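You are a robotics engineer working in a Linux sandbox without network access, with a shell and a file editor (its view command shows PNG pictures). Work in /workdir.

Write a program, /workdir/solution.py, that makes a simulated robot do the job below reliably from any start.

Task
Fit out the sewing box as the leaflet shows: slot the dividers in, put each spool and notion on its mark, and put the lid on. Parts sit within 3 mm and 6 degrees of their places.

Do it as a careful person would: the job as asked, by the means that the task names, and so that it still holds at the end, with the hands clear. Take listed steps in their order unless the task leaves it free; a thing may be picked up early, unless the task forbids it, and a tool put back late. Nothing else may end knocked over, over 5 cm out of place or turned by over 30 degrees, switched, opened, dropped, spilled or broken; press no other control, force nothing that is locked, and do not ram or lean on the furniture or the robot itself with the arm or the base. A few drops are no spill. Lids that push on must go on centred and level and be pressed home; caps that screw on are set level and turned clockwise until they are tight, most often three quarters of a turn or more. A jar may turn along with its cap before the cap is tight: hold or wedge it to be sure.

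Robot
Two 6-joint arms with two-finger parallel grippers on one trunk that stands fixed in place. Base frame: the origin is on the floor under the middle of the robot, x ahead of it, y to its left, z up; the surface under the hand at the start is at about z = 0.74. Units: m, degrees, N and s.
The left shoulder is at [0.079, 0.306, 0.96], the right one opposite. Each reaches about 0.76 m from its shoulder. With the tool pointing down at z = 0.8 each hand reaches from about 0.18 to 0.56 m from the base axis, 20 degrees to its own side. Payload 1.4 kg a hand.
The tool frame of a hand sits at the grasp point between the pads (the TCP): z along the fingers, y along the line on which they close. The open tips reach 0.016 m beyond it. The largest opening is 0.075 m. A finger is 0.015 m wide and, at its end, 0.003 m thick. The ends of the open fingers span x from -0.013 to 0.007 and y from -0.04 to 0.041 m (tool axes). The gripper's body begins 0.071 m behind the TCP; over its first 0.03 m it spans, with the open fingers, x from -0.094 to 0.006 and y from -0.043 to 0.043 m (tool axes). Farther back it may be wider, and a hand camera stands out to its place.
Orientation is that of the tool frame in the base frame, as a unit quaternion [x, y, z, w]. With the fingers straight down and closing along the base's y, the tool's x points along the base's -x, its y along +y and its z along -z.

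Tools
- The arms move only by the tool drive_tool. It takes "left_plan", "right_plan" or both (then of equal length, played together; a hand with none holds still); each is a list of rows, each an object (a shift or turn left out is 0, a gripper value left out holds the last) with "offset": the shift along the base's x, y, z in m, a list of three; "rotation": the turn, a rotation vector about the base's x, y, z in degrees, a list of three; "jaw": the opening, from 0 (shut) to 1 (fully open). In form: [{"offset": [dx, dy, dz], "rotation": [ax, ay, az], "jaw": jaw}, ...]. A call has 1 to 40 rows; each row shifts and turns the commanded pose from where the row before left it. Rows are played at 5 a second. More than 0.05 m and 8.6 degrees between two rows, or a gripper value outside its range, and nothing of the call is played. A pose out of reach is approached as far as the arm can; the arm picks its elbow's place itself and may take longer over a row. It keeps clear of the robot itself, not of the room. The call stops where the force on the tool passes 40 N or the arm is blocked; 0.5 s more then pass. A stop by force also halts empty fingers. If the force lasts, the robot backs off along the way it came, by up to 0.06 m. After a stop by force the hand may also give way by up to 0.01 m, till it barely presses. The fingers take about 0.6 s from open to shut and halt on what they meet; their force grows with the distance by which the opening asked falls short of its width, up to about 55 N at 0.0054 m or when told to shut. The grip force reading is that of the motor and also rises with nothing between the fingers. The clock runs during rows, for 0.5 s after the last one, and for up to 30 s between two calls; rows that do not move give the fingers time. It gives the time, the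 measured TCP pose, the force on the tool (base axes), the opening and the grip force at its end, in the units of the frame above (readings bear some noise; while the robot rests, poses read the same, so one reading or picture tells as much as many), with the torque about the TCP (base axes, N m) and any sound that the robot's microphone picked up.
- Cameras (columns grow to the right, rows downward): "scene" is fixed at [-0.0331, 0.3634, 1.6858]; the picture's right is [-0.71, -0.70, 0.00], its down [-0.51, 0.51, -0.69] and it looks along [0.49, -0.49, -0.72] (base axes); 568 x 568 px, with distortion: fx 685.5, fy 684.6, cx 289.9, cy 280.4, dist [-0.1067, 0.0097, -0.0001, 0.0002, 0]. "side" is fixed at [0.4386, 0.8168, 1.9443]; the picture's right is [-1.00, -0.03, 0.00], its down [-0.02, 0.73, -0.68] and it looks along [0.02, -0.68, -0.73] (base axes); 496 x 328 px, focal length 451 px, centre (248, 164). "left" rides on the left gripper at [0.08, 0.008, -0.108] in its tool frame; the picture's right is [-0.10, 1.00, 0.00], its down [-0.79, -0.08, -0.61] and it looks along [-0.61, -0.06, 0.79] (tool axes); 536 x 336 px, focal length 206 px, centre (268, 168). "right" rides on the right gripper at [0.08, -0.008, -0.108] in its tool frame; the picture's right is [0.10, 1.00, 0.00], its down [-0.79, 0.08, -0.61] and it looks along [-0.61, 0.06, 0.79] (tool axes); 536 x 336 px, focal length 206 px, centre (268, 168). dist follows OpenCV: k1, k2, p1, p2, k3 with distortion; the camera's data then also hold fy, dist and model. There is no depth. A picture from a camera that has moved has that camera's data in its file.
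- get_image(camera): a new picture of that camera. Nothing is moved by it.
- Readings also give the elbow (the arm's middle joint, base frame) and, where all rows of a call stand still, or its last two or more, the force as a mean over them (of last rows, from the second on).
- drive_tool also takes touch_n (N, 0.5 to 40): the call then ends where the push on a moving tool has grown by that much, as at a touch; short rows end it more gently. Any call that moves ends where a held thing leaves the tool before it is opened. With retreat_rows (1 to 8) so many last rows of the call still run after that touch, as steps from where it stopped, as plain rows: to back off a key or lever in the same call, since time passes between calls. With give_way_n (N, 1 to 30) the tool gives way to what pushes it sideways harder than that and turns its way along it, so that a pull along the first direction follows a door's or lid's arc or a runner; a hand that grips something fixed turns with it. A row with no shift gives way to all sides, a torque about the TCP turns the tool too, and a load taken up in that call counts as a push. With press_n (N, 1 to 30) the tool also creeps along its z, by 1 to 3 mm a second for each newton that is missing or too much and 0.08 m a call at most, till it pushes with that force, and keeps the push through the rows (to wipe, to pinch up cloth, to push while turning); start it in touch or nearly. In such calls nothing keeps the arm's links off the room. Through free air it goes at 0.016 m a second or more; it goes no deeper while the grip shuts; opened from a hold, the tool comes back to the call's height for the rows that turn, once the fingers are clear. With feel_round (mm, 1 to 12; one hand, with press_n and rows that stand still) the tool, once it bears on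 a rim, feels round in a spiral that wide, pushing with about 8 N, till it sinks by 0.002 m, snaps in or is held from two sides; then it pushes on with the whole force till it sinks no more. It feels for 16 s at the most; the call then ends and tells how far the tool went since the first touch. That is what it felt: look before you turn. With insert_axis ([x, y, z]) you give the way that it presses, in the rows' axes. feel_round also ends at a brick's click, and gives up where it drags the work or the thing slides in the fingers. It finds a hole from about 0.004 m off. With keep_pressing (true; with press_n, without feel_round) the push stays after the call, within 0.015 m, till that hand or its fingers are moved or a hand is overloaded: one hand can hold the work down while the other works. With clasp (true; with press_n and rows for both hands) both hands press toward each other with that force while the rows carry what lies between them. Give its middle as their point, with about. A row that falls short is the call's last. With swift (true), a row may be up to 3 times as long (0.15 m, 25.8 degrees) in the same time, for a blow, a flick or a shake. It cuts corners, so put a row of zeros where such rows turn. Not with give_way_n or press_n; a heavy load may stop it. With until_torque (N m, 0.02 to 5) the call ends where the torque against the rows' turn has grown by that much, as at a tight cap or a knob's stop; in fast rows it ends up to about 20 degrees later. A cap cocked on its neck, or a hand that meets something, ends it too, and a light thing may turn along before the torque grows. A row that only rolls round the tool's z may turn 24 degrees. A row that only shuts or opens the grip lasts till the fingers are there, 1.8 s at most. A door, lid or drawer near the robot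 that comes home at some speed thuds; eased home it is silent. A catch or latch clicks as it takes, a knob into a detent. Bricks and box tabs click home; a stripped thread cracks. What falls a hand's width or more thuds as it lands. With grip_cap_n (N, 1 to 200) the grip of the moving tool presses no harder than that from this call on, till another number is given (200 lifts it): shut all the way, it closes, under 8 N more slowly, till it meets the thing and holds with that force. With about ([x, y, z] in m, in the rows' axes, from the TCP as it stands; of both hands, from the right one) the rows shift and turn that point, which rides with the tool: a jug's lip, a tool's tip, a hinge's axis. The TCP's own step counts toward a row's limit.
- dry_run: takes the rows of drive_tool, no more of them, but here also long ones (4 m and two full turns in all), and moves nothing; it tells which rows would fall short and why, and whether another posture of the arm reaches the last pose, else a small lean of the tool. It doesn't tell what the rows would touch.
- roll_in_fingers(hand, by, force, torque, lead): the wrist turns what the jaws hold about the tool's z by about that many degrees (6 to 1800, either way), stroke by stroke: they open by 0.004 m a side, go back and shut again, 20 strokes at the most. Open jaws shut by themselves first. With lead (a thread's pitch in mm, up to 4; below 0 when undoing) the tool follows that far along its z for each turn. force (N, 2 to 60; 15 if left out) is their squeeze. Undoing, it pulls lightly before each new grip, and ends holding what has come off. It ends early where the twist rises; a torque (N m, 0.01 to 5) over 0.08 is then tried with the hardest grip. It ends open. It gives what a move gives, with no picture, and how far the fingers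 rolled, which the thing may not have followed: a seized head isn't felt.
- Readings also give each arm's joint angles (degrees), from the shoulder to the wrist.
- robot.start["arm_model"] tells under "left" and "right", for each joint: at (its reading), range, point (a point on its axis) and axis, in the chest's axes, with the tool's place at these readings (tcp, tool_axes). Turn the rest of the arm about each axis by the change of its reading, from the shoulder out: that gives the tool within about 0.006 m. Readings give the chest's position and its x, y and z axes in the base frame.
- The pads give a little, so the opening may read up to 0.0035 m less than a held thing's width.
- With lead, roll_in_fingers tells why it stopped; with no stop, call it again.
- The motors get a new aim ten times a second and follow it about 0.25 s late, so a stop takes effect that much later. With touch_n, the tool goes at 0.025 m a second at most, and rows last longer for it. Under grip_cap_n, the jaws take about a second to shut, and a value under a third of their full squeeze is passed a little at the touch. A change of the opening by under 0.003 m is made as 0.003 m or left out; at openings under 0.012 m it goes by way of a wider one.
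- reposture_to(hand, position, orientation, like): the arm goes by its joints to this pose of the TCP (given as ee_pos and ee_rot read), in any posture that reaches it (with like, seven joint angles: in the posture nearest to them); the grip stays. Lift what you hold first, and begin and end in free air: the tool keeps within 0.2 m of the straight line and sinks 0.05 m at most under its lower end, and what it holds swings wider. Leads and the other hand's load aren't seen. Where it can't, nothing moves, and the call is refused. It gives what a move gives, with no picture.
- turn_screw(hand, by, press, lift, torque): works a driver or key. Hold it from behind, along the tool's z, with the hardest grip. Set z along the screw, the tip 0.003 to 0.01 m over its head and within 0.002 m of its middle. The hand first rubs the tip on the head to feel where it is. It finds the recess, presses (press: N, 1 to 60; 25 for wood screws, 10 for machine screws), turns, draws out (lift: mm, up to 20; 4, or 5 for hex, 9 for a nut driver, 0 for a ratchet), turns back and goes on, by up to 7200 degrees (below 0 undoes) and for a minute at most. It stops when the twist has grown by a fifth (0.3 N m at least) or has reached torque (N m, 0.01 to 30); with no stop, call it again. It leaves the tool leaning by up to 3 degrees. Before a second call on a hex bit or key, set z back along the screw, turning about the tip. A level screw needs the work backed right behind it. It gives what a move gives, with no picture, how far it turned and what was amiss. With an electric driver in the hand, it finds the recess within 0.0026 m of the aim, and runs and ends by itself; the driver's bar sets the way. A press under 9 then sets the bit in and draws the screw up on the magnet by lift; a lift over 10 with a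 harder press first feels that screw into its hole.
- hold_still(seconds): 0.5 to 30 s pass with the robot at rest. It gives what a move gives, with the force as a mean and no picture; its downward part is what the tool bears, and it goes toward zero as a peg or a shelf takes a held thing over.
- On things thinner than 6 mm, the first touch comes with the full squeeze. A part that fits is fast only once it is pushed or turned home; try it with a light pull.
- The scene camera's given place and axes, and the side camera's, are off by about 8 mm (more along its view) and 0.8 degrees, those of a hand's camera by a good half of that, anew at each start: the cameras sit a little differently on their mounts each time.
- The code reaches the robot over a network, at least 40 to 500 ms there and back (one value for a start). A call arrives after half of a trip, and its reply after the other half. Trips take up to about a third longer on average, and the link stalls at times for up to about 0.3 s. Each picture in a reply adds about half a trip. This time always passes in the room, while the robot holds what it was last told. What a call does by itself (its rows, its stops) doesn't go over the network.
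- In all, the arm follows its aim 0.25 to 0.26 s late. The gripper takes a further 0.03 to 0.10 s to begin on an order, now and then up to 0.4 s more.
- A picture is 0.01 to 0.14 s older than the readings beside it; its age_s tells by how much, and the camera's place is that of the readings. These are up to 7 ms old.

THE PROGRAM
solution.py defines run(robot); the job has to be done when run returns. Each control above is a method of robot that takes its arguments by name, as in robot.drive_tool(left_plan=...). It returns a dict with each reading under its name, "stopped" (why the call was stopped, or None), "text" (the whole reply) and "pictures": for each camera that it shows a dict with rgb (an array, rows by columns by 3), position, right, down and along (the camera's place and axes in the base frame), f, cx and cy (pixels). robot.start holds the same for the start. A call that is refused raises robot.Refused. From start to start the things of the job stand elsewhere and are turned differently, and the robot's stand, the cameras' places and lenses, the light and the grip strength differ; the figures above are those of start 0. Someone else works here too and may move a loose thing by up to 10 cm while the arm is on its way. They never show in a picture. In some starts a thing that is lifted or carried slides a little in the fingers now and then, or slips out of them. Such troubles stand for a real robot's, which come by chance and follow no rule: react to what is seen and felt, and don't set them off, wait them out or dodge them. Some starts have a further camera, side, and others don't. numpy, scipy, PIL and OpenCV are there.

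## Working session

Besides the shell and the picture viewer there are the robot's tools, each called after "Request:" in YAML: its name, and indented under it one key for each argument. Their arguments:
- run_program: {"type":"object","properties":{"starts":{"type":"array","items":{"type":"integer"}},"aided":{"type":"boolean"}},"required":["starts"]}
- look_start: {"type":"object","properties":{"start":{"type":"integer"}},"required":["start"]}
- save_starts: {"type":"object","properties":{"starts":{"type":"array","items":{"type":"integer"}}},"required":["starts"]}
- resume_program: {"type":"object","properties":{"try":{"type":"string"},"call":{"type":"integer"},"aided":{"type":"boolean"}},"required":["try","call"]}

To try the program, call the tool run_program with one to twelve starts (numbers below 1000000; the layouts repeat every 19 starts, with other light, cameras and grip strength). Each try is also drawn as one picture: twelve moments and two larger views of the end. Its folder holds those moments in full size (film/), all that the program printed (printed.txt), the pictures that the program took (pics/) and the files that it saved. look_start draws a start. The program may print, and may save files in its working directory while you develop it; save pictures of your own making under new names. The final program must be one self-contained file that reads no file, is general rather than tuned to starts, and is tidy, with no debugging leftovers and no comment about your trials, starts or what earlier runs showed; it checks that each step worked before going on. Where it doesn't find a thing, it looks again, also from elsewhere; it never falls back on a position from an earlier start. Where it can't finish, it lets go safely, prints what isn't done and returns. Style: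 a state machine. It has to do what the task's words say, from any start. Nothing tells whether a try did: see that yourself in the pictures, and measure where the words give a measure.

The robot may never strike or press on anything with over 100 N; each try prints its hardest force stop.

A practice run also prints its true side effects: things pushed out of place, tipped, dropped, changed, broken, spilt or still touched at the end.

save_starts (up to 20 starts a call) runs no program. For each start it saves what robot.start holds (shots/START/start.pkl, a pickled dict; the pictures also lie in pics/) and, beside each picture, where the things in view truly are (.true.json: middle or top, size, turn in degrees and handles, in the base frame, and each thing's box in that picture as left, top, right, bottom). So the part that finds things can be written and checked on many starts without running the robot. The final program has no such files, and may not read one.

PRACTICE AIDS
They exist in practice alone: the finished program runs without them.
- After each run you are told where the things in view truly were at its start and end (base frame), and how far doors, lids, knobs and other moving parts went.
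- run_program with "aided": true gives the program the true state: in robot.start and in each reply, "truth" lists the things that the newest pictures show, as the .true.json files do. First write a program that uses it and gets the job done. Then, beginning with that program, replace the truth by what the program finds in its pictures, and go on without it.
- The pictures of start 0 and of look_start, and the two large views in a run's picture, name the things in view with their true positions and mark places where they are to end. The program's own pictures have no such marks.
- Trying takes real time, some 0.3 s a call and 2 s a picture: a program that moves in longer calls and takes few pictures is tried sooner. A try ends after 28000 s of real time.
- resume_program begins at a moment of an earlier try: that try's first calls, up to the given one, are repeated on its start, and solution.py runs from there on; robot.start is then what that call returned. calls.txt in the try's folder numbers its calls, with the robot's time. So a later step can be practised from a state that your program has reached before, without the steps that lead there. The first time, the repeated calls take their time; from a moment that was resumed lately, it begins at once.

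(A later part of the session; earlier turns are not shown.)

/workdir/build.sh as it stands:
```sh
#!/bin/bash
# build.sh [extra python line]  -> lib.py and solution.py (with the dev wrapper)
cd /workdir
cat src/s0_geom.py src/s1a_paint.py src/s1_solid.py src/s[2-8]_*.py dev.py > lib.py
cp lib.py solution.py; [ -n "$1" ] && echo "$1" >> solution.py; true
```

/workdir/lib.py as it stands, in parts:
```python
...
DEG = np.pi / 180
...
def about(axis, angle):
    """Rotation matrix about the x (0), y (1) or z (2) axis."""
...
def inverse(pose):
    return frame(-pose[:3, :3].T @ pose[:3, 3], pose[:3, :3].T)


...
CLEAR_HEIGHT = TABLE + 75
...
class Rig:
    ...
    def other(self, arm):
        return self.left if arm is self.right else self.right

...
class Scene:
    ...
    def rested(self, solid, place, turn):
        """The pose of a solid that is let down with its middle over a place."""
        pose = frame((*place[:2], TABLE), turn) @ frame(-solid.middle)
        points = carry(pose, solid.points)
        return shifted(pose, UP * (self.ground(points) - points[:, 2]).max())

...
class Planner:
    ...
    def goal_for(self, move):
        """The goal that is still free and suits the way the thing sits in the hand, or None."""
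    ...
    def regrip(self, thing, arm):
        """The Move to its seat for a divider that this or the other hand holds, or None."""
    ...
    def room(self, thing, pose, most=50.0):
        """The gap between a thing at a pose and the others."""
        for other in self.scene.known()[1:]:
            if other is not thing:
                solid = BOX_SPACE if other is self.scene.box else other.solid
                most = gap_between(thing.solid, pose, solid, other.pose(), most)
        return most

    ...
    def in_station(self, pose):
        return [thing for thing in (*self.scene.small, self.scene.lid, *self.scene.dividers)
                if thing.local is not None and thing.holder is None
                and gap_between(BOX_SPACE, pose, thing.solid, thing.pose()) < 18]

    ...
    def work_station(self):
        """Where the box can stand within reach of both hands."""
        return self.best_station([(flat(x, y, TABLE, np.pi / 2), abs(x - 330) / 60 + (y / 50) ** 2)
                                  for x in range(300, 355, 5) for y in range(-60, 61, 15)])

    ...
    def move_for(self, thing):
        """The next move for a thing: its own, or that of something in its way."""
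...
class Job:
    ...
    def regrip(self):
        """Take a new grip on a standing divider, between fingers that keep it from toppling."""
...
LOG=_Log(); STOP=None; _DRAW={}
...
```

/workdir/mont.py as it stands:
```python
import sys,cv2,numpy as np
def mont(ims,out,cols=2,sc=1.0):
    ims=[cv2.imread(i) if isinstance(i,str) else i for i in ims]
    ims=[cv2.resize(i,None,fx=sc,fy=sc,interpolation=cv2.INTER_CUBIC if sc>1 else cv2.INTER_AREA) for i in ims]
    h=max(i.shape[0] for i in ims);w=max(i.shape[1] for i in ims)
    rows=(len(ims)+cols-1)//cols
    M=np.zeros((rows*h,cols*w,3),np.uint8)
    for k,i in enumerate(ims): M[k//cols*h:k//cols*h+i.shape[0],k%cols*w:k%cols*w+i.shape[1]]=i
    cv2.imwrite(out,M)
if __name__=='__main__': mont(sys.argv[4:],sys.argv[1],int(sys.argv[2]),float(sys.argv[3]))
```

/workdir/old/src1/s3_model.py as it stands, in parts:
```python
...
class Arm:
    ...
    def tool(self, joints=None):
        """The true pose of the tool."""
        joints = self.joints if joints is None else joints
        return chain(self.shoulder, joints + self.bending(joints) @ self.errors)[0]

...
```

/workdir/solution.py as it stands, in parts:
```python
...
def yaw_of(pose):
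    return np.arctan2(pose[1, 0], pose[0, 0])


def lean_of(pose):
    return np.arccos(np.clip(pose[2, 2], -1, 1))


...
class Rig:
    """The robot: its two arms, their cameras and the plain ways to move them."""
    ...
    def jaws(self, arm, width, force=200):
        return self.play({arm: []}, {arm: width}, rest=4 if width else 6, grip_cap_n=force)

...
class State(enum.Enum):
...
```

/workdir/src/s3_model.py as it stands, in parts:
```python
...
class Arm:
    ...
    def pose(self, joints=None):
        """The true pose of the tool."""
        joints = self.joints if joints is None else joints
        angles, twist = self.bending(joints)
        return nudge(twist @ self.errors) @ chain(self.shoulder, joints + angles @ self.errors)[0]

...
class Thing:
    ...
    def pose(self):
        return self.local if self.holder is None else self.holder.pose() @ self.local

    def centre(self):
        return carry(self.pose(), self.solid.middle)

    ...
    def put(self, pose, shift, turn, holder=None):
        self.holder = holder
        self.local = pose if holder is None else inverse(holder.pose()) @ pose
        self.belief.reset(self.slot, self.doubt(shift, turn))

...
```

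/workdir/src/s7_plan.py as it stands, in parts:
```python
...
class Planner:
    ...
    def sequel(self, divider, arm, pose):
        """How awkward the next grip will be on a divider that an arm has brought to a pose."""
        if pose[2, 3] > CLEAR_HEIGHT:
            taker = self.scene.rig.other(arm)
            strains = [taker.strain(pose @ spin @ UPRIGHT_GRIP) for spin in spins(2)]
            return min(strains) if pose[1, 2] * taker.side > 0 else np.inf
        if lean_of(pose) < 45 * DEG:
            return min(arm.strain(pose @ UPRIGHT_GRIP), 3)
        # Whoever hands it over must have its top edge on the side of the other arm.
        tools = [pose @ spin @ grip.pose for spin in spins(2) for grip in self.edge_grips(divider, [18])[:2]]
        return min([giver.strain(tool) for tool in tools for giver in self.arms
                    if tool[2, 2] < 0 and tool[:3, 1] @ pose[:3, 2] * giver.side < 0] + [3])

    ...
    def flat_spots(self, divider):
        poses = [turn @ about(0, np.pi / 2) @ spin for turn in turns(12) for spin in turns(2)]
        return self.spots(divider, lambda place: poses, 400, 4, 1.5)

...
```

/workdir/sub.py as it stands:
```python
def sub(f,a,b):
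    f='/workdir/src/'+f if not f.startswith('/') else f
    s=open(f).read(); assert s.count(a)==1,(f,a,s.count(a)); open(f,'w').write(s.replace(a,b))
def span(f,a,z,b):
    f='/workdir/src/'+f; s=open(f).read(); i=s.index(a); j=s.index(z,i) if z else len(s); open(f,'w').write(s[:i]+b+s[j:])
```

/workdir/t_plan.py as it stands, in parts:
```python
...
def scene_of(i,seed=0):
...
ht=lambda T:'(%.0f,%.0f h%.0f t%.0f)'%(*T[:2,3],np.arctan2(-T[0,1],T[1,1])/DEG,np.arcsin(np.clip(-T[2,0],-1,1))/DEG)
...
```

```bash
cd /workdir && cat src/s5_robot.py src/s6_scene.py
```

```text
# ------------------------------------------------------------------ moving

ROW_SHIFT, ROW_TURN, ELBOW_ROWS = 35.0, 8.0, 10000
FULL_OPEN = 75.0
CLEAR_HEIGHT = TABLE + 75
# How far each joint trails its command once it slides.
FRICTION = np.array([0.16, 0.36, 0.14, 0.12, 0.26, 0.19]) * DEG


def eased(pose_at, speed=ROW_SHIFT):
    """Poses along a path over [0, 1], in the fewest rows that start and end gently."""
    turn = ROW_TURN * min(speed / 12, 1)
    for count in itertools.count(1):
        poses = [pose_at((1 - np.cos(np.pi * k / count)) / 2) for k in range(count + 1)]
        if not any(differ(a, b, speed, turn) for a, b in zip(poses, poses[1:])):
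            return poses[1:]


def lifted(tool, load=None):
    """The pose straight above, at which the hand and a load (points) clear everything."""
    points = HAND_CORNERS if load is None else np.vstack([HAND_CORNERS, load])
    x, _, z = carry(tool, points).T
    return raised(tool, max(0, (np.interp(x, (185, 215), (875, CLEAR_HEIGHT)) - z).max()))


def in_rows(arm, path):
    """A path with every step that is too long for one row divided.

    Near full stretch the arm strays from its readings unless the elbow turns slowly.
    """
    poses, rows = [arm.aim] + path, []
    bends = [solve_joints(arm.shoulder, pose) for pose in poses]
    for (a, b), ends in zip(itertools.pairwise(poses), itertools.pairwise(bends)):
        count = max(np.linalg.norm(b[:3, 3] - a[:3, 3]) / 45,
                    np.linalg.norm(rotvec(a[:3, :3].T @ b[:3, :3])) / (8.4 * DEG))
        if all(joints is not None for joints in ends):
            first, last = (max(joints[2] / DEG, 20) for joints in ends)
            count = max(count, ELBOW_ROWS * abs(first ** -1.5 - last ** -1.5))
        rows += [between(a, b, (k + 1) / (int(count) + 1)) for k in range(int(count) + 1)]
    return rows


class Rig:
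    """The robot: its two arms, their cameras and the plain ways to move them."""

    def __init__(self, robot, belief):
        self.robot = robot
        self.arms = [Arm(name, belief, robot.start) for name in ('left', 'right')]
        self.left, self.right = self.arms

    def other(self, arm):
        return self.left if arm is self.right else self.right

    def picture(self, arm):
        reply = self.robot.get_image(camera=arm.name)
        return View(reply['pictures'][arm.name], arm, self.arms)

    def play(self, paths, widths=None, rest=4, **options):
        """Drive arms through commanded poses and let them rest; false if stopped."""
        paths = {arm: in_rows(arm, path) for arm, path in paths.items()}
        length = max(map(len, paths.values())) + rest
        for first in range(0, length, 40):
            plans, aims = {}, {arm: arm.aim for arm in paths}
            for arm, path in paths.items():
                rows = plans[arm.name + '_plan'] = []
                for k in range(first, min(first + 40, length)):
                    last = aims[arm]
                    aims[arm] = pose = path[k] if k < len(path) else last
                    rows.append({'offset': ((pose[:3, 3] - last[:3, 3]) / 1000).tolist(),
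                                 'rotation': (rotvec(pose[:3, :3] @ last[:3, :3].T) / DEG).tolist()})
                if widths and arm in widths:
                    rows[0]['jaw'] = float(np.clip(widths[arm] / FULL_OPEN, 0, 1))
            try:
                reply = self.robot.drive_tool(**plans, **options)
            except self.robot.Refused:
                return False
            self.reply = reply  # DEV
            stopped = reply['stopped'] or 'out of reach' in reply['text']
            for arm in self.arms:
                arm.read(reply)
            for arm in paths:
                arm.aim = arm.pose_read(reply) if stopped else aims[arm]
            if stopped:
                return False
        return True

    def travel(self, goals, widths=None, speed=ROW_SHIFT):
        """Take arms up, over everything and down to true poses."""
        paths = {arm: self.route(arm, pose, speed) for arm, pose in goals.items()}
        for arm in goals:
            arm.sag = arm.sag * (arm.held is not None)
        return None not in paths.values() and self.play(paths, widths)

    @staticmethod
    def route(arm, pose, speed):
        load = None if arm.held is None else carry(arm.held.local, arm.held.solid.points)
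        here = arm.pose()
        ends = [arm.joints_for(p) for p in (lifted(here, load), lifted(pose, load), pose)]
        if any(joints is None for joints in ends[1:]):
            return None
        first, last, goal = ends
        first = arm.joints if first is None else first

        def over(share):
            joints = first + share * (last - first)
            true = arm.pose(joints)
            return raised(chain(arm.shoulder, joints)[0], lifted(true, load)[2, 3] - true[2, 3])

        goal = chain(arm.shoulder, goal)[0]
        return (eased(lambda s: between(arm.aim, over(0), s), speed / 1.5) + eased(over, speed)
                + eased(lambda s: between(over(1), goal, s), speed / 1.5))

    def glide(self, arm, poses):
        """Follow true poses closely, leading each joint by its friction and its sag."""
        path, last, lead = [], arm.joints, 0
        for pose in poses:
            joints = arm.joints_for(pose)
            if joints is None:
                return False
            lead, last = np.clip(lead + 1.5 * (joints - last), -FRICTION, FRICTION), joints
            path.append(chain(arm.shoulder, joints + lead + arm.sag)[0])
        if not self.play({arm: path}, rest=3):
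            return False
        arm.sag = arm.sag + 0.35 * np.clip(last - arm.joints, -DEG, DEG)
        return True

    def steer(self, arm, pose, speed=12.0):
        """Move straight to a true pose nearby."""
        start = arm.pose()
        return self.glide(arm, eased(lambda s: between(start, pose, s), speed))

    def relax(self, arm):
        """Stop pressing: bring the command back to where the tool is."""
        start, end = arm.aim, chain(arm.shoulder, arm.joints)[0]
        arm.sag = np.zeros(6)
        return self.play({arm: eased(lambda s: between(start, end, s), 12)}, rest=1)

    def jaws(self, arm, width, force=200):
        return self.play({arm: []}, {arm: width}, rest=4 if width else 6, grip_cap_n=force)

    def go_home(self, arm):
        if np.linalg.norm(arm.pose()[:3, 3] - arm.home[:3, 3]) > 40:
            self.travel({arm: arm.home})


# ------------------------------------------------------------------- scene

WORKPLACE = np.array([[170.0, -700.0], [730.0, 410.0]])
NARROW, WIDE = (8, 5, 3, 2), (20, 14, 10, 7, 5, 3, 2)
# The ways in which a thing may have shifted, as deviations of its place and of its turn.
LOOSE_SHIFTS = [((6, 6, 0.1), (0.1, 0.1, 6)), ((6, 6, 3), (4, 4, 6))]
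HELD_SHIFTS = [((8, 0.2, 8), 0.1), ((6, 0.2, 6), (0.5, 8, 0.5))]


def turns(count, tip=0.0, span=360):
    """Orientations tipped about y and then turned evenly about the vertical."""
    return [about(2, k * span / count * DEG) @ about(1, tip * DEG) for k in range(count)]


class Scene:
    """The things of the job, and the ways to find them and to keep track of them."""

    def __init__(self, rig, belief):
        self.rig, self.belief = rig, belief
        stands, topples = turns(1), turns(16, 90) + turns(1, 180)
        flats = [turn @ about(0, np.pi / 2) for turn in turns(36)]
        self.board = Thing('board', BOARD, belief)
        self.box = Thing('box', BOX, belief, 'liner walnut', turns(36), 0.56, 4.0)
        self.lid = Thing('lid', LID, belief, 'patch walnut', turns(18, span=180))
        self.rack = Thing('rack', RACK, belief, 'beech', turns(36))
        self.dividers = [Thing(name, solid, belief, 'beech', flats + turns(18, span=180), 0.4) for name, solid in (
            ('long divider', LONG_DIVIDER), ('first short divider', SHORT_DIVIDER),
            ('second short divider', SHORT_DIVIDER))]
        for divider, (_, y) in zip(self.dividers, RACK_ROWS):
            divider.local, divider.holder = frame((0, y, 4)), self.rack
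            belief.reset(divider.slot, spread((3, 1, 0.5), (1.5, 0.5, 1)))
        self.spools = {colour: Thing(colour + ' spool', spool(colour), belief, colour,
                                     stands + turns(8, 90, 180)) for colour in PEG_X}
        self.needles = Thing('needle case', NEEDLE_CASE, belief, 'purple', stands + topples)
        self.thimble = Thing('thimble', THIMBLE, belief, 'brass', stands + topples)
        self.tin = Thing('pin tin', TIN, belief, 'green', stands + topples)
        self.tape = Thing('measuring tape', TAPE, belief, 'tape', stands + turns(8, 90, 180))
        self.cushion = Thing('pincushion', CUSHION, belief, 'red', stands + topples, 0.3)
        self.small = [self.cushion, self.tin, self.tape, *self.spools.values(), self.needles,
                      self.thimble]
        self.all = [self.board, self.box, self.lid, self.rack, *self.dividers, *self.small]
        self.fingers = [(arm, k) for arm in rig.arms for k in (0, 1)]
        # Fallen dividers whose top edge has not yet been told from their bottom edge.
        self.unsure = set()

    def known(self):
        return [thing for thing in self.all if thing.local is not None
                and (not isinstance(thing.holder, Thing) or thing.holder.local is not None)]

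    def ground(self, points, with_box=True):
        """Height of the table, the board, the rack or the box's floor under each point."""
        heights = np.full(len(points), TABLE)
        for thing, level in [(self.board, 8), (self.rack, 13)] + [(self.box, FLOOR)] * with_box:
            if thing.local is not None and thing.holder is None:
                inside = (abs(carry(inverse(thing.local), points)[:, :2]) < thing.solid.high[:2]).all(1)
                heights[inside] = np.maximum(heights[inside], thing.local[2, 3] + level)
        return heights

    def rested(self, solid, place, turn):
        """The pose of a solid that is let down with its middle over a place."""
        pose = frame((*place[:2], TABLE), turn) @ frame(-solid.middle)
        points = carry(pose, solid.points)
        return shifted(pose, UP * (self.ground(points) - points[:, 2]).max())

    def edge_near(self, place, reach):
        """The outward direction of the board's edge, if it is within reach of a place."""
        local = carry(inverse(self.board.local), np.r_[place[:2], TABLE])[:2]
        beyond = abs(local) - BOARD.high[:2]
        axis = beyond.argmax()
        if abs(beyond[axis]) < reach:
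            return self.board.local[:3, axis] * np.sign(local[axis])
        return None

    def find_board(self, views):
        """Calibrate both arms on the board's edges; gives the share of them that was found."""
        green = []
        for view in views:
            pixels = view.grid(4)
            tones = tone(view.rgb[pixels[:, 1], pixels[:, 0]])
            pixels = pixels[(tones[:, 1] < -0.2) & (tones[:, 2] < -0.05) & (tones[:, 2] > tones[:, 1])]
            green.append(view.on_level(pixels[view.rays(pixels)[:, 2] < -0.6], TABLE + 8))
        green = np.vstack(green)
        if len(green) < 100:
            return 0.0
        middle = np.percentile(green[:, 0], 3) + BOARD.high[0], np.percentile(green[:, 1], [0.5, 99.5]).mean()
        self.board.put(flat(*middle, TABLE), (30, 40, 0.1), (0.02, 0.02, 2))
        return fit(self.belief, views, [self.board], [self.board, *self.fingers],
                   (60, 45, 30, 20, 12, 7, 4, 2), (0.8, 0.2))[self.board][1]

    def hints(self, thing, views, count=4):
        """The places where the pictures show most of a thing's colour unexplained."""
        cells = np.mgrid[WORKPLACE[0, 0]:WORKPLACE[1, 0]:5, WORKPLACE[0, 1]:WORKPLACE[1, 1]:5]
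        points = np.dstack([*cells, np.full_like(cells[0], TABLE + 22)])
        paints = np.array([PAINTS.index(paint) for paint in thing.paints.split()])[:, None, None]
        votes, voters = 0, 0.5
        for view in views:
            gain, seen = view.gain(points, (TONE_UP[paints] + TONE_SIDE[paints]) / 2, paints, 15)
            votes, voters = votes + np.maximum(gain.max(0) - 0.5, 0), voters + seen
        votes = cv2.GaussianBlur(votes / voters, (0, 0), thing.solid.radius / 15,
                                 borderType=cv2.BORDER_CONSTANT)
        places = []
        while len(places) < count and votes.max() > 0.04:
            places.append(points[np.unravel_index(votes.argmax(), votes.shape)])
            votes[np.linalg.norm(points - places[-1], axis=2) < thing.solid.radius + 15] = 0
        return places

    def sweep(self, solid, pose, views, span, steps):
        """Slide a pose over a grid; gives the best gain, its share per point, and the pose."""
        shifts = np.mgrid[-steps:steps + 1, -steps:steps + 1, 0:1].reshape(3, -1).T * span / max(steps, 1)
        total, count = 0, 10
        for view in views:
            points, tones, paints = view.template(solid, pose, 9 if steps > 3 else 18)
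            gain, seen = view.gain(points + shifts[:, None], tones, paints, 10)
            total, count = total + gain.sum(1), count + seen.sum(1)
        best = total.argmax()
        return total[best], total[best] / count[best], shifted(pose, shifts[best])

    def guesses(self, thing, place, views):
        """The likeliest resting poses of a thing near a place."""
        solid, rests = thing.solid, list(thing.rests)
        outward = self.edge_near(place, solid.radius + 5)
        if thing in self.small and outward is not None:
            rests += [rotation(np.cross(UP, outward) * lean * DEG) for lean in (13, 22)]
        span = 8 + 0.4 * solid.radius
        found = sorted((self.sweep(solid, self.rested(solid, place, turn), views, span, 6)
                        for turn in rests), key=lambda guess: -guess[0])
        poses = []
        for total, _, pose in found:
            if total > 0.6 * found[0][0] > 0 and len(poses) < 4 and all(
                    np.linalg.norm(rotvec(pose[:3, :3].T @ other[:3, :3])) > 35 * DEG for other in poses):
                poses.append(pose)
        return [max((self.sweep(solid, self.rested(solid, carry(pose, solid.middle),
                                                   about(2, yaw * DEG) @ pose[:3, :3]), views, span / 5, 3)
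                     for yaw in (-6, -3, 0, 3, 6)), key=lambda guess: guess[0])[2] for pose in poses]

    def settle(self, thing, pose):
        """Start a thing's estimate from a pose in which it should be at rest."""
        points = carry(pose, thing.solid.points)
        points = np.vstack([points + (x, y, 0) for x in (-4, 4) for y in (-4, 4)])
        level = np.ptp(self.ground(points, thing is not self.box)) < 2
        if thing in self.small:
            doubt = ((4, 4, 0.4), (1, 1, 10)) if level else ((4, 4, 2), (6, 6, 10))
        elif thing in self.dividers:
            doubt = ((4, 4, 0.5), (1, 1, 5)) if level else ((4, 4, 1.5), (4, 4, 5))
        else:
            doubt = ((4, 4, 0.2), (0.2, 0.2, 5)) if level else ((4, 4, 2), (2.5, 2.5, 5))
        thing.put(pose, *doubt)

    def trial(self, thing, pose, views):
        """How well a thing near a pose explains some pictures (0 if badly), and its pose then."""
        before = self.belief.snapshot()
        self.settle(thing, pose)
        count, share = fit(self.belief, [copy.copy(view) for view in views], self.known(), [thing],
                           (6, 4, 3, 2))[thing]
        pose = thing.local
        total, gain, _ = self.sweep(thing.solid, pose, views, 0, 0)
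        LOG.fine('   ', thing.name, thing.centre(), '%.0f' % (yaw_of(pose) / DEG), '%.0f' % (lean_of(pose) / DEG), np.array([count, share, total, gain]))  # DEV
        self.belief.restore(before)
        fits = count > 8 and gain > 0 and share + 0.3 * min(gain, 1) > 0.75
        return total * share ** 2 / len(views) if fits else 0.0, pose

    def locate(self, thing, views):
        """Search pictures for a thing wherever its colour shows."""
        thing.local = thing.holder = None
        for view in views:
            view.stage(self.known())
            view.balance()
        trials = []
        clues = [(carry(pose, thing.solid.middle), [pose]) for pose in thing.clues]
        for place, poses in clues + [(place, []) for place in self.hints(thing, views)]:
            near = [view for view in views if view.within(view.project(place[None]), 8)[0]]
            near = sorted(near, key=lambda view: np.linalg.norm(view.pose[:3, 3] - place))[:4]
            if near:
                trials += [(*self.trial(thing, pose, near), near)
                           for pose in poses + self.guesses(thing, place, near)]
        score, pose, near = max(trials, key=lambda trial: trial[0], default=(0, None, None))
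        if score and thing in (self.box, self.rack):
            # These two look much the same when turned end for end.
            twin = self.trial(thing, pose @ flat(0, 0, 0, np.pi), near)
            pose = twin[1] if twin[0] > score else pose
        if score:
            self.settle(thing, pose)
        return score > 0

    def find_all(self, views):
        """Search pictures for all things."""
        for thing in (self.box, self.lid, self.rack, *self.small):
            self.relocate(thing, views)
        return fit(self.belief, views, self.known(), self.known() + self.fingers, (5, 3, 2))

    def misfits(self, views, focus, reaches):
        """Fit all that is known to pictures; gives the things that do not show as they should."""
        known = self.known()
        quality = fit(self.belief, views, known, known + self.fingers, reaches)
        doubtful = [thing for thing in known[1:] if quality[thing][0] > 10
                    and quality[thing][1] < (thing.crisp if thing in focus else 0.28)]
        LOG('     look', [(t.name, int(quality[t][0]), round(float(quality[t][1]), 2)) for t in known if t in doubtful or t in focus])  # DEV
        return doubtful

    def rewind(self, snapshot, views):
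        self.belief.restore(snapshot)
        for view in views:
            view.wobble = np.zeros(6)

    def look(self, arms, focus=()):
        """Take pictures and update what they show; things that seem to have gone are sought."""
        views = [self.rig.picture(arm) for arm in arms]
        before = self.belief.snapshot()
        doubtful = self.misfits(views, focus, NARROW)
        if len(doubtful) > 1:
            # Several things at once: the arms may have flexed instead.
            self.rewind(before, views)
            for arm in arms:
                arm.forget_play(scale=6)
            if not self.misfits(views, focus, WIDE):
                return views
        if doubtful:
            self.rewind(before, views)
            still = [thing for thing in self.known() if thing not in doubtful and thing.holder not in doubtful]
            fit(self.belief, views, still, still + self.fingers, NARROW)
            for thing in doubtful:
                if thing in self.known() and (thing in focus or thing.holder is None):
                    self.follow(thing, views, thing in focus)
        return views

    def presence(self, thing, views):
        """How well a thing's colours show where it is believed to be: in all, and per point."""
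        for view in views:
            view.stage([other for other in self.known() if other is not thing])
        return self.sweep(thing.solid, thing.pose(), views, 0, 0)[:2]

    def follow(self, thing, views, close):
        """Try whether a thing has shifted a little or gone elsewhere, or only shows badly."""
        before = self.belief.snapshot()
        held = isinstance(thing.holder, Arm)
        total, gain = self.presence(thing, views)
        least, best = thing.crisp + 0.14, None
        for doubt, reaches in itertools.product(HELD_SHIFTS if held else LOOSE_SHIFTS, (WIDE[2:], WIDE)):
            if least < 0.92:
                thing.loosen(*doubt)
                count, share = fit(self.belief, [copy.copy(view) for view in views], self.known(),
                                   [thing], reaches)[thing]
                LOG('     follow', thing.name, int(count), round(share, 2), np.array([gain, total, self.presence(thing, views)[0]]))  # DEV
                if count > 10 and share > least and self.presence(thing, views)[0] > total - 0.05 * abs(total):
                    least, best = share + 0.07, self.belief.snapshot()
                self.belief.restore(before)
        if best or held:
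            self.belief.restore(best or before)
            return
        share = self.relocate(thing, views)
        if not close and share < 0.6:
            thing.local = None
        margin = 1.0 if share > thing.crisp + 0.2 else 1.3
        if gain > 0.3 and (thing.local is None or self.presence(thing, views)[0] < margin * total):
            self.belief.restore(before)
        LOG('     relocate', thing.name, round(share, 2), thing.local is not None and thing.centre())  # DEV

    def relocate(self, thing, views):
        """Seek a thing that is not where it was; gives the share of its edges that then shows."""
        solid = thing.solid
        if thing is self.rack:
            thing.solid = rack([row for row, divider in zip(RACK_ROWS, self.dividers)
                                if divider.holder is thing])
        found = self.locate(thing, views)
        thing.solid = solid
        if not found:
            return 0.0
        share = fit(self.belief, views, self.known(), [thing], (4, 3, 2))[thing][1]
        if thing in self.dividers and lean_of(thing.local) > 45 * DEG:
            self.unsure.add(thing)
            self.read_notches(thing, views)
        return share

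    def read_notches(self, divider, views):
        """Tell a lying divider's top edge from its bottom edge by where its notches are open."""
        inner = divider.solid.high[0] - 10
        points = np.mgrid[-inner:inner, 0:1, 3:26:3].reshape(3, -1).T
        points = points[divider.solid.distance(points) > 1.7]
        beech = PAINTS.index('beech')
        over = frame((0, 0, divider.solid.high[2]), about(0, np.pi))
        wood = np.zeros(2)
        for view in views:
            view.stage([thing for thing in self.known() if thing is not divider])
            gains = [view.gain(carry(pose, points), TONE_UP[beech], beech, 3)
                     for pose in (divider.local, divider.local @ over)]
            if all(seen.all() for _, seen in gains):
                wood += [gain.mean() for gain, _ in gains]
        LOG('     notches', divider.name, wood)  # DEV
        if wood[0] > wood[1] + 1:
            self.settle(divider, divider.local @ over)
        if np.ptp(wood) > 3:
            self.unsure.discard(divider)
```

```bash
cd /workdir && export OMP_NUM_THREADS=1 OPENBLAS_NUM_THREADS=1 && ./build.sh && (timeout 550 python t_plan.py 0 1 2 3 4 5 6 7 8 9 > /tmp/p0.txt 2>&1 & timeout 550 python t_plan.py 10 11 12 13 14 15 16 17 18 > /tmp/p1.txt 2>&1; wait); cat /tmp/p0.txt /tmp/p1.txt | cut -c1-260
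```

```text
0 16 6s box r inf,inf,1.5 | blue spoo r 1.9
1 18 9s pin tin r 2.5,0.4 | measuring l 2.5,0.4 | pink spoo l 2.5,0.4 | box r 2.5,2.5,0.8
2 14 3s first sho l F2.1
3 18 5s teal spoo r 2.9,0.3 | box r 2.9,2.9,0.9 | yellow sp l 2.5 | pink spoo l 1.7
4 16 6s yellow sp r 0.9,0.1 | second sh l F4.4,2.2 | blue spoo l 1.4
5 16 6s pink spoo l 1.0,0.3 | needle ca r 1.0,0.5 | second sh l F3.5,2.0
6 18 6s yellow sp r 3.6,0.2 | box r 3.6,3.6,0.3 | blue spoo l 1.6 | teal spoo l 1.7
7 15 6s pink spoo r 1.3,0.5
8 20 10s pink spoo l 3.1,0.1 | yellow sp r 3.1,0.4 | box r 3.1,3.1,0.6 | measuring r 3.3,0.7 | teal spoo l 3.3,0.7 | needle ca r 3.3,0.4 | second sh l F3.8,2.2
9 17 4s pin tin r 1.2,0.3 | measuring l 1.2,0.3 | blue spoo l 1.2,0.5 | first sho l F2.1
10 16 4s measuring l 1.3,0.7 | blue spoo l 1.3,0.6 | first sho l F2.0
11 17 9s blue spoo r inf,0.5 | measuring r inf,0.4 | box r inf,inf,1.0 | box r 2.3,2.3
12 17 4s pin tin l 1.0,0.4 | thimble r 1.0,0.6 | pink spoo l 2.7
13 16 6s teal spoo l 1.6,1.8 | yellow sp l 1.5 | lid r (591,-580 h-75 t51)(332,-4 h120 t51)F2.0
14 18 4s pincushio l 1.1,0.1 | yellow sp l 1.1,0.6 | pink spoo l 1.1,0.5 | thimble r 1.1,0.3 | first sho l F2.7 | second sh l F2.2
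15 18 8s yellow sp l inf,0.4 | needle ca l inf,0.3 | box r inf,inf,1.0 | blue spoo l 1.4
16 18 9s needle ca l 1.5,4.6,1.9 | needle ca l 2.3 | pin tin r inf,0.6 | pin tin r 1.1
17 17 7s measuring r 1.1,0.4 | pink spoo l 1.1,1.8 | second sh l F2.5 | teal spoo r 2.4 | lid r (641,-568 h-62 t51)(333,-3 h135 t51)F3.5,2.1
18 17 8s teal spoo r inf,0.2 | box r inf,inf,1.2 | yellow sp l 2.9
```

```bash
cd /workdir && export OMP_NUM_THREADS=1 OPENBLAS_NUM_THREADS=1 && cat ds.py && cat > t_plan2.py <<'EOF'
from t_plan import *
import itertools
def go(i,which,place,yaw,flip,unsure):
    job=scene_of(i,1); sc=job.scene; P=job.planner
    # put box at station, clear others out of it
    st=P.work_station()[0]
    for o in P.in_station(st): o.local=None
    sc.box.local=st
    d=sc.dividers[which]
    for k in range(which): sc.dividers[k].put(P.seats[sc.dividers[k]].pose,1,1) ; sc.dividers[k].holder=sc.box; sc.dividers[k].local=P.seats[sc.dividers[k]].pose
    c=d.centre(); d.holder=None; d.local=None
    d.local=sc.rested(d.solid,c[:2]+place,about(2,yaw*DEG)@about(0,flip*np.pi/2))
    if unsure: sc.unsure.add(d)
    print('--',i,d.name,d.centre(),yaw,flip,unsure,'room',P.room(d,d.local))
    for n in range(4):
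        S.LOG.rec=S._Rec; t0=time.time(); m=P.move_for(d); S.LOG.lines.clear()
        if m is None: print('   NONE',time.time()-t0); return
        x=m.thing; tool=x.pose()@m.grip.pose; x.holder=m.arm; x.local=inverse(m.grip.pose); g=P.goal_for(m)
        T=g@m.grip.pose
        print('   ',x.name,m.arm.name,ht(tool),'->',ht(T),'z%.0f'%g[2,3],m.final,'%.1fs'%(time.time()-t0))
        if m.final: return
        if g[2,3]>CLEAR_HEIGHT:
            m.arm.pose=lambda j=None,T=T,o=m.arm.pose: T if j is None else o(j); m.arm.width=28
            m2=P.regrip(x,job.rig.other(m.arm)); print('      handover',S.LOG.lines[-1], m2 and ht(g@m2.grip.pose)); return
        x.holder=None; x.local=g; sc.unsure.discard(x)
for i in (0,5,7):
  for which,place,yaw,flip,uns in [(0,(0,-25),0,1,0),(0,(0,-25),0,-1,0),(0,(0,-50),10,1,1),(1,(0,0),0,1,0),(1,(0,0),0,-1,0),(2,(0,30),0,-1,0)]:
    go(i,which,np.array(place),yaw,flip,uns)
EOF
timeout 550 python t_plan2.py 2>&1 | tail -80
```

```text
import lib as S, rp, time
from lib import *
from mont import mont
RUNS=['008_start2']+[f'009_start{i}' for i in (0,3,6,10,13,16,18)]
def views_of(run,n=None):
    R=rp.Replay(run); belief=Belief(); rig=Rig(R,belief); V=[]; truth={}
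    for name,k,r in R.all[1:]:
        if name=='get_image':
            arm=rig.left if k['camera']=='left' else rig.right
            v=View(rp.unpack(r)['pictures'][arm.name],arm,rig.arms); v.truth=r.get('truth'); V.append(v)
            if n and len(V)>=n: break
        else:
            for a in rig.arms: a.read(r)
    return belief,rig,V
def draw(v,sc=2,crop=None,gam=.75,txt=''):
    im=cv2.resize((255*(v.rgb[...,::-1]/255)**gam).astype(np.uint8),None,fx=sc,fy=sc,interpolation=cv2.INTER_CUBIC)
    for key,e in getattr(v,'matched',{}).items():
        if key not in v.placed: continue
        px=v.project(carry(v.placed[key][1],e['local']))
        for i,p in enumerate(px):
            c=(255,0,255) if e['weight'][i]==0 else (0,255,0) if abs(e['miss'][i])<.8 else (0,0,255)
            cv2.circle(im,tuple(((p+.5)*sc*16-8).astype(int)),14,c,-1,cv2.LINE_AA,4)
    if crop is not None: im=im[int(crop[1]*sc):int(crop[3]*sc),int(crop[0]*sc):int(crop[2]*sc)].copy()
    cv2.putText(im,txt,(4,14),0,.5,(0,0,255))
    return im
def guess_board(V):
    P=[]
    for v in V:
        px=v.grid(4); t=tone(v.rgb[px[:,1],px[:,0]]); px=px[(t[:,1]<-.22)&(t[:,2]<-.08)&(t[:,2]>t[:,1])]
        px=px[v.rays(px)[:,2]<-.6]; P.append(v.on_level(px,TABLE+8))
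    P=np.vstack(P); a,b=np.percentile(P[:,1],[.5,99.5]); return flat(np.percentile(P[:,0],3)+155,(a+b)/2,TABLE)
def calib(run,n=None):
    belief,rig,V=views_of(run,n); board=Thing('board',BOARD,belief); board.put(guess_board(V[:12]),(30,40,.1),(.02,.02,2)); g=board.local[:3,3].copy()
    keys=[board]+[(a,k) for a in rig.arms for k in (0,1)]
    q=fit(belief,V[:12],[board],keys,(60,45,30,20,12,7,4,2),wobble=(1.2,.3))
    return belief,rig,V,board,q,g
def main():
    for run in RUNS:
        t=time.time(); belief,rig,V,board,q,g=calib(run,12)
        tr=[x['centre'] for v in V for x in v.truth if x['name'].startswith('green')][0]
        print(run,g[:2],board.local[:2,3],tr[:2],'%.1f'%(yaw_of(board.local)/DEG),np.array([x[1] for x in q.values()]),'%.1fs'%(time.time()-t))
        for a in rig.arms: print('   ',a.errors[:9]/DEG,a.mount[:3,3],'wob',np.array([v.wobble*np.repeat([1,1/DEG],3) for v in V if v.arm is a]).std(0))
        if run==RUNS[0]: mont([draw(v,1) for v in V],'v/a.png',3)
KEY={'sewing box':'box','long divider':'long','short divider':'short','teal wooden spool':'teal','blue wooden spool':'blue','pink wooden spool':'pink','yellow wooden spool':'yellow','brass thimble':'thimble','needle case':'needles','red pincushion':'cushion','rolled measuring tape':'tape','safety pin tin':'tin','sewing box lid':'lid','green project board':'board','divider holder':'rack'}
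def solids():
    return dict(box=S.BOX,long=S.LONG_DIVIDER,short=S.SHORT_DIVIDER,thimble=S.THIMBLE,needles=S.NEEDLE_CASE,cushion=S.CUSHION,tape=S.TAPE,tin=S.TIN,lid=S.LID,board=S.BOARD,rack=S.RACK,**{c:spool(c) for c in PEG_X})
def truthset(run,n=None):
    belief,rig,V=views_of(run,n); T={}; sol=solids()
    for v in V:
        for t in v.truth or []:
            if t['name'] in KEY:
                k=KEY[t['name']]; T.setdefault(k,{})[tuple(t['centre'])]=t
    things=[]
    for k,ts in T.items():
        if len(ts)>1 and k!='short': continue
        for t in ts.values():
            if t['tilt']: continue
            th=Thing(k,sol[k],belief); c=1000*np.array(t['centre']); z=round(t['foot_top_z'][0]*1000)
            th.put(flat(c[0],c[1],z,(t['yaw']+(90 if k in('board','rack') else 0))*DEG),(.5,.5,.05),(.02,.02,.4)); things.append(th)
    cov=belief.cov.copy(); board=[t for t in things if t.name=='board']; fg=[(a,k) for a in rig.arms for k in (0,1)]
    fit(belief,V[:12],board,board+fg,(60,45,30,20,12,7,4),wobble=(1.2,.3))
    big=[t for t in things if t.name in('board','box','rack')]
    for rs in ((12,7),(5,3)):
        belief.cov=cov.copy(); fit(belief,V,things,things+fg,rs,wobble=(2,.5))
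    return dict(belief=belief,views=V,things=things,keys=things+fg,cov=cov,rig=rig,run=run)
def loadff(run,qmin=.5):
    import pickle
    belief,rig,V=views_of(run); d=pickle.load(open(f'v/ff_{run}.pkl','rb')); sol=solids(); things=[]
    for a,(e,m) in zip(rig.arms,d['arms']): a.errors,a.mount=e,m
    for n,T in d['things']:
        th=Thing(n,sol[n],belief); th.put(T,(.4,.4,.05),(.02,.02,.3)); things.append(th)
    for v,w in zip(V,d['w']): v.wobble=w; v.stage(things); v.balance()
    for a in rig.arms: belief.reset(a.slot,np.eye(21)*1e-12)
    return dict(belief=belief,views=[v for v,q in zip(V,d['Q']) if q>qmin],things=things,keys=things,cov=belief.cov.copy(),rig=rig,run=run)
def closest(sets,name,pt,n,size=40,out=400,gam=.7,front=None):
    c=[]
    for d in sets:
        for t in d['things']:
            if t.name!=name: continue
            for v in d['views']:
                for p in np.atleast_2d(pt):
                    P=carry(t.local,p[None].astype(float)); z=carry(inverse(v.pose),P)[0,2]; u=v.project(P); r=size*v.focal/max(z,1)/2
                    far=np.linalg.norm(P-v.pose[:3,3])
                    if z>30 and v.within(u,r).all() and v.trace(unit(P-v.pose[:3,3]))[0][0]>far-size*.55: c.append((z,len(c),v,u[0],r))
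    ims=[]
    for z,_,v,u,r in sorted(c)[:n]:
        sc=int(np.ceil(out/(2*r))); ims.append(cv2.resize(draw(v,sc,(int(u[0]-r),int(u[1]-r),int(u[0]+r),int(u[1]+r)),gam),(out,out),interpolation=cv2.INTER_AREA))
    return ims
-- 0 long divider [638. -65. 763.] 0 1 0 room 3.552713678800501e-15
    long divider left (562,-65 h-0 t44) -> (393,18 h-0 t17) z825 False 0.1s
      handover    plan regrip 0.20 (array([-0.84,  0.  , 29.94]), 8) (459,-21 h-27 t-8)
-- 0 long divider [638. -65. 763.] 0 -1 0 room 0.0
    long divider right (564,-65 h-0 t36) -> (395,-18 h-0 t11) z825 False 0.1s
      handover    plan regrip 0.20 (array([-0.84,  0.  , 29.94]), 8) (459,21 h27 t-8)
-- 0 long divider [638. -90. 750.] 10 1 1 room 4.159419680751029
   NONE 14.10239052772522
-- 0 first short divider [638.   2. 763.] 0 1 0 room 0.0
    first short divider left (575,2 h-0 t36) -> (405,15 h-0 t11) z825 False 0.1s
      handover    plan regrip 0.38 (array([25.16,  0.  , 29.94]), 8) (484,-27 h-27 t-8)
-- 0 first short divider [638.   2. 763.] 0 -1 0 room 0.0
    first short divider right (573,2 h-0 t44) -> (403,-15 h-0 t17) z825 False 0.1s
      handover    plan regrip 0.43 (array([25.16,  0.  , 29.94]), 8) (484,27 h27 t-8)
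-- 0 second short divider [638.  74. 763.] 0 -1 0 room 3.552713678800501e-15
    second short divider left (576,74 h-0 t28) -> (463,140 h-0 t28) z750 False 0.6s
    second short divider left (481,140 h-0 t8) -> (481,140 h-0 t8) z750 False 0.8s
    second short divider left (481,140 h-0 t8) -> (481,140 h-0 t8) z750 False 0.9s
    second short divider left (481,140 h-0 t8) -> (481,140 h-0 t8) z750 False 0.8s
-- 5 long divider [588.  35. 763.] 0 1 0 room 3.552713678800501e-15
    long divider left (526,35 h-0 t28) -> (398,1 h-0 t19) z825 False 0.1s
      handover    plan regrip 0.16 (array([-0.84,  0.  , 29.94]), 8) (459,-21 h-0 t6)
-- 5 long divider [588.  35. 763.] 0 -1 0 room 0.0
    long divider right (525,35 h-0 t36) -> (405,-15 h-0 t11) z825 False 0.2s
      handover    plan regrip 0.20 (array([-0.84,  0.  , 29.94]), 8) (459,21 h27 t-8)
-- 5 long divider [588.  10. 750.] 10 1 1 room 0.0
    long divider left (539,1 h10 t28) -> (455,360 h-0 t28) z742 False 2.8s
    long divider left (545,360 h-0 t8) -> (493,9 h0 t19) z825 False 0.2s
      handover    plan regrip 0.13 (array([-0.84,  0.  , 29.94]), 8) (459,-21 h27 t20)
-- 5 first short divider [588. 102. 763.] 0 1 0 room 0.0
    first short divider left (526,102 h-0 t28) -> (398,1 h-0 t19) z825 False 0.1s
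      handover    plan regrip 0.34 (array([25.16,  0.  , 29.94]), 8) (485,-21 h-0 t6)
-- 5 first short divider [588. 102. 763.] 0 -1 0 room 0.0
    first short divider right (523,102 h-0 t44) -> (403,-15 h-0 t17) z825 False 0.1s
      handover    plan regrip 0.45 (array([25.16,  0.  , 29.94]), 8) (484,27 h27 t-8)
-- 5 second short divider [588. 174. 763.] 0 -1 0 room 3.552713678800501e-15
    second short divider left (526,174 h-0 t28) -> (432,-149 h-30 t28) z750 False 1.3s
    second short divider right (519,-200 h-30 t8) -> (493,-9 h-0 t19) z825 False 0.2s
      handover    plan regrip 2.55 (array([-26.84,   0.  ,  29.94]), 8) (435,28 h-27 t20)
-- 7 long divider [638.  35. 763.] 0 1 0 room 3.552713678800501e-15
    long divider left (564,35 h-0 t36) -> (395,18 h-0 t11) z825 False 0.1s
      handover    plan regrip 0.19 (array([-0.84,  0.  , 29.94]), 8) (459,-21 h-27 t-8)
-- 7 long divider [638.  35. 763.] 0 -1 0 room 0.0
    long divider right (573,35 h-0 t44) -> (403,-15 h-0 t17) z825 False 0.1s
      handover    plan regrip 0.20 (array([-0.84,  0.  , 29.94]), 8) (459,21 h27 t-8)
-- 7 long divider [638.  10. 750.] 10 1 1 room 4.159419680751029
    long divider right (576,-1 h10 t36) -> (485,-297 h-90 t36) z750 False 3.4s
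    long divider right (485,-320 h90 t8) -> (493,-9 h-0 t19) z825 False 0.3s
      handover    plan regrip 0.12 (array([ 0.84, -0.  , 29.94]), 8) (459,21 h-27 t20)
-- 7 first short divider [638. 102. 763.] 0 1 0 room 0.0
    first short divider left (576,102 h-0 t28) -> (398,1 h-0 t19) z825 False 0.1s
      handover    plan regrip 0.32 (array([25.16,  0.  , 29.94]), 8) (485,-21 h-0 t6)
-- 7 first short divider [638. 102. 763.] 0 -1 0 room 0.0
    first short divider left (576,102 h-0 t28) -> (432,309 h30 t28) z742 False 1.8s
    first short divider left (447,318 h30 t8) -> (447,318 h30 t8) z742 False 1.3s
    first short divider left (447,318 h30 t8) -> (447,318 h30 t8) z742 False 1.3s
    first short divider left (447,318 h30 t8) -> (447,318 h30 t8) z742 False 1.4s
-- 7 second short divider [638. 174. 763.] 0 -1 0 room 3.552713678800501e-15
    second short divider left (576,174 h-0 t28) -> (432,309 h30 t28) z742 False 1.5s
    second short divider left (447,318 h30 t8) -> (447,318 h30 t8) z742 False 1.3s
    second short divider left (447,318 h30 t8) -> (447,318 h30 t8) z742 False 1.3s
    second short divider left (447,318 h30 t8) -> (447,318 h30 t8) z742 False 1.3s
```

```bash
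cd /workdir && export OMP_NUM_THREADS=1 OPENBLAS_NUM_THREADS=1 && python - <<'EOF'
from sub import *
sub('s7_plan.py',"""                    if tool[2, 2] < 0 and tool[:3, 1] @ pose[:3, 2] * giver.side < 0] + [3])""","""                    if tool[2, 2] < 0 and tool[:3, 1] @ pose[:3, 2] * giver.side < 0] + [6])""")
sub('s7_plan.py',"lambda place: poses, 400, 4, 1.5)","lambda place: poses, 400, 12, 1.0)")
EOF
./build.sh; timeout 550 python t_plan2.py 2>&1 | grep -v handover | tail -80; sed -n 1,200p src/s3_model.py | grep -n "def strain" -A22
```

```text
-- 0 long divider [638. -65. 763.] 0 1 0 room 3.552713678800501e-15
    long divider left (562,-65 h-0 t44) -> (393,18 h-0 t17) z825 False 0.1s
-- 0 long divider [638. -65. 763.] 0 -1 0 room 0.0
    long divider right (564,-65 h-0 t36) -> (395,-18 h-0 t11) z825 False 0.1s
-- 0 long divider [638. -90. 750.] 10 1 1 room 4.159419680751029
    long divider right (545,-106 h10 t36) -> (398,178 h60 t36) z742 False 3.3s
    long divider left (465,294 h60 t8) -> (493,9 h0 t19) z825 False 0.3s
-- 0 first short divider [638.   2. 763.] 0 1 0 room 0.0
    first short divider left (575,2 h-0 t36) -> (405,15 h-0 t11) z825 False 0.1s
-- 0 first short divider [638.   2. 763.] 0 -1 0 room 0.0
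    first short divider right (573,2 h-0 t44) -> (403,-15 h-0 t17) z825 False 0.1s
-- 0 second short divider [638.  74. 763.] 0 -1 0 room 3.552713678800501e-15
    second short divider left (576,74 h-0 t28) -> (505,322 h-90 t28) z742 False 2.4s
    second short divider left (505,300 h90 t8) -> (493,9 h0 t19) z825 False 0.2s
-- 5 long divider [588.  35. 763.] 0 1 0 room 3.552713678800501e-15
    long divider left (526,35 h-0 t28) -> (398,1 h-0 t19) z825 False 0.1s
-- 5 long divider [588.  35. 763.] 0 -1 0 room 0.0
    long divider right (525,35 h-0 t36) -> (405,-15 h-0 t11) z825 False 0.2s
-- 5 long divider [588.  10. 750.] 10 1 1 room 0.0
    long divider left (539,1 h10 t28) -> (425,10 h-90 t28) z750 False 5.7s
    long divider right (425,-0 h90 t8) -> (493,-9 h-0 t19) z825 False 0.5s
-- 5 first short divider [588. 102. 763.] 0 1 0 room 0.0
    first short divider left (526,102 h-0 t28) -> (398,1 h-0 t19) z825 False 0.1s
-- 5 first short divider [588. 102. 763.] 0 -1 0 room 0.0
    first short divider right (523,102 h-0 t44) -> (403,-15 h-0 t17) z825 False 0.1s
-- 5 second short divider [588. 174. 763.] 0 -1 0 room 3.552713678800501e-15
    second short divider left (526,174 h-0 t28) -> (432,-149 h-30 t28) z750 False 3.5s
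    second short divider right (519,-200 h-30 t8) -> (493,-9 h-0 t19) z825 False 0.2s
-- 7 long divider [638.  35. 763.] 0 1 0 room 3.552713678800501e-15
    long divider left (564,35 h-0 t36) -> (395,18 h-0 t11) z825 False 0.1s
-- 7 long divider [638.  35. 763.] 0 -1 0 room 0.0
    long divider right (573,35 h-0 t44) -> (403,-15 h-0 t17) z825 False 0.1s
-- 7 long divider [638.  10. 750.] 10 1 1 room 4.159419680751029
    long divider right (576,-1 h10 t36) -> (485,-297 h-90 t36) z750 False 5.6s
    long divider right (485,-320 h90 t8) -> (493,-9 h-0 t19) z825 False 0.3s
-- 7 first short divider [638. 102. 763.] 0 1 0 room 0.0
    first short divider left (576,102 h-0 t28) -> (398,1 h-0 t19) z825 False 0.1s
-- 7 first short divider [638. 102. 763.] 0 -1 0 room 0.0
    first short divider left (576,102 h-0 t28) -> (425,298 h90 t28) z742 False 3.5s
    first short divider left (425,320 h-90 t8) -> (493,9 h0 t19) z825 False 0.2s
-- 7 second short divider [638. 174. 763.] 0 -1 0 room 3.552713678800501e-15
    second short divider left (576,174 h-0 t28) -> (425,298 h90 t28) z742 False 3.7s
    second short divider left (425,320 h-90 t8) -> (493,9 h0 t19) z825 False 0.2s
140:    def strain(self, pose):
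141-        """How awkward a pose is: 0 for an easy one, infinite beyond the joints' limits."""
142-        joints = self.joints_for(pose, 2) if pose[1, 3] * self.side > -200 else None
143-        if joints is None:
144-            return np.inf
145-        slack = min((joints - JOINT_LOW).min(), (JOINT_HIGH - joints).min())
146-        if slack < 2 * DEG:
147-            return np.inf
148-        return 1.5 * max(0, 1 - slack / (20 * DEG)) ** 2 + 0.12 * joints[4:] @ joints[4:]
149-
150-    def gripper(self, tool, width):
151-        """The placed solids of the hand."""
152-        jaws = [(solids[side], tool @ frame((0, side * width / 2, 0)))
153-                for solids in (FINGERS, KNUCKLES) for side in (-1, 1)]
154-        return jaws + [(HAND, tool), (CAMERA, tool @ self.mount)]
155-
156-
157-class Thing:
158-    """A rigid thing; its pose is in the base frame, or in that of what holds it.
159-
160-    It is sought by its `paints` and near the poses `clues`, in the orientations
161-    `rests`, and is taken to be in place while at least the share `crisp` of its
162-    edges shows.  An arm that holds it has `heft` times its usual play.
```

```bash
cd /workdir && cat > hook_drop.py <<'EOF'
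_st=Rig.steer
_N=Counter()
def _steer(s,arm,pose,speed=12.):
    r=_st(s,arm,pose,speed)
    th=arm.held
    if speed==WHEN.get(th and th.name) and not _N[th.name]:
        _N[th.name]+=1; LOG('   FORCED DROP',th.name); s.jaws(arm,12); s.jaws(arm,0)
    return r
Rig.steer=_steer
def STOP(job,st):
    if st is State.CHOOSE:
        LOG('   believed',[(d.name[:6],d.local is not None and (d.centre(),round(yaw_of(d.pose())/DEG),round(lean_of(d.pose())/DEG),d.pose()[:3,2].round(1))) for d in job.scene.dividers if d in job.todo and _N[d.name]])
    return not any(d in job.todo for d in job.scene.dividers)
EOF
./build.sh "$(cat hook_drop.py)
WHEN={'long divider':8,'first short divider':8,'second short divider':20}"; tail -3 solution.py
```

```text
        LOG('   believed',[(d.name[:6],d.local is not None and (d.centre(),round(yaw_of(d.pose())/DEG),round(lean_of(d.pose())/DEG),d.pose()[:3,2].round(1))) for d in job.scene.dividers if d in job.todo and _N[d.name]])
    return not any(d in job.todo for d in job.scene.dividers)
WHEN={'long divider':8,'first short divider':8,'second short divider':20}
```

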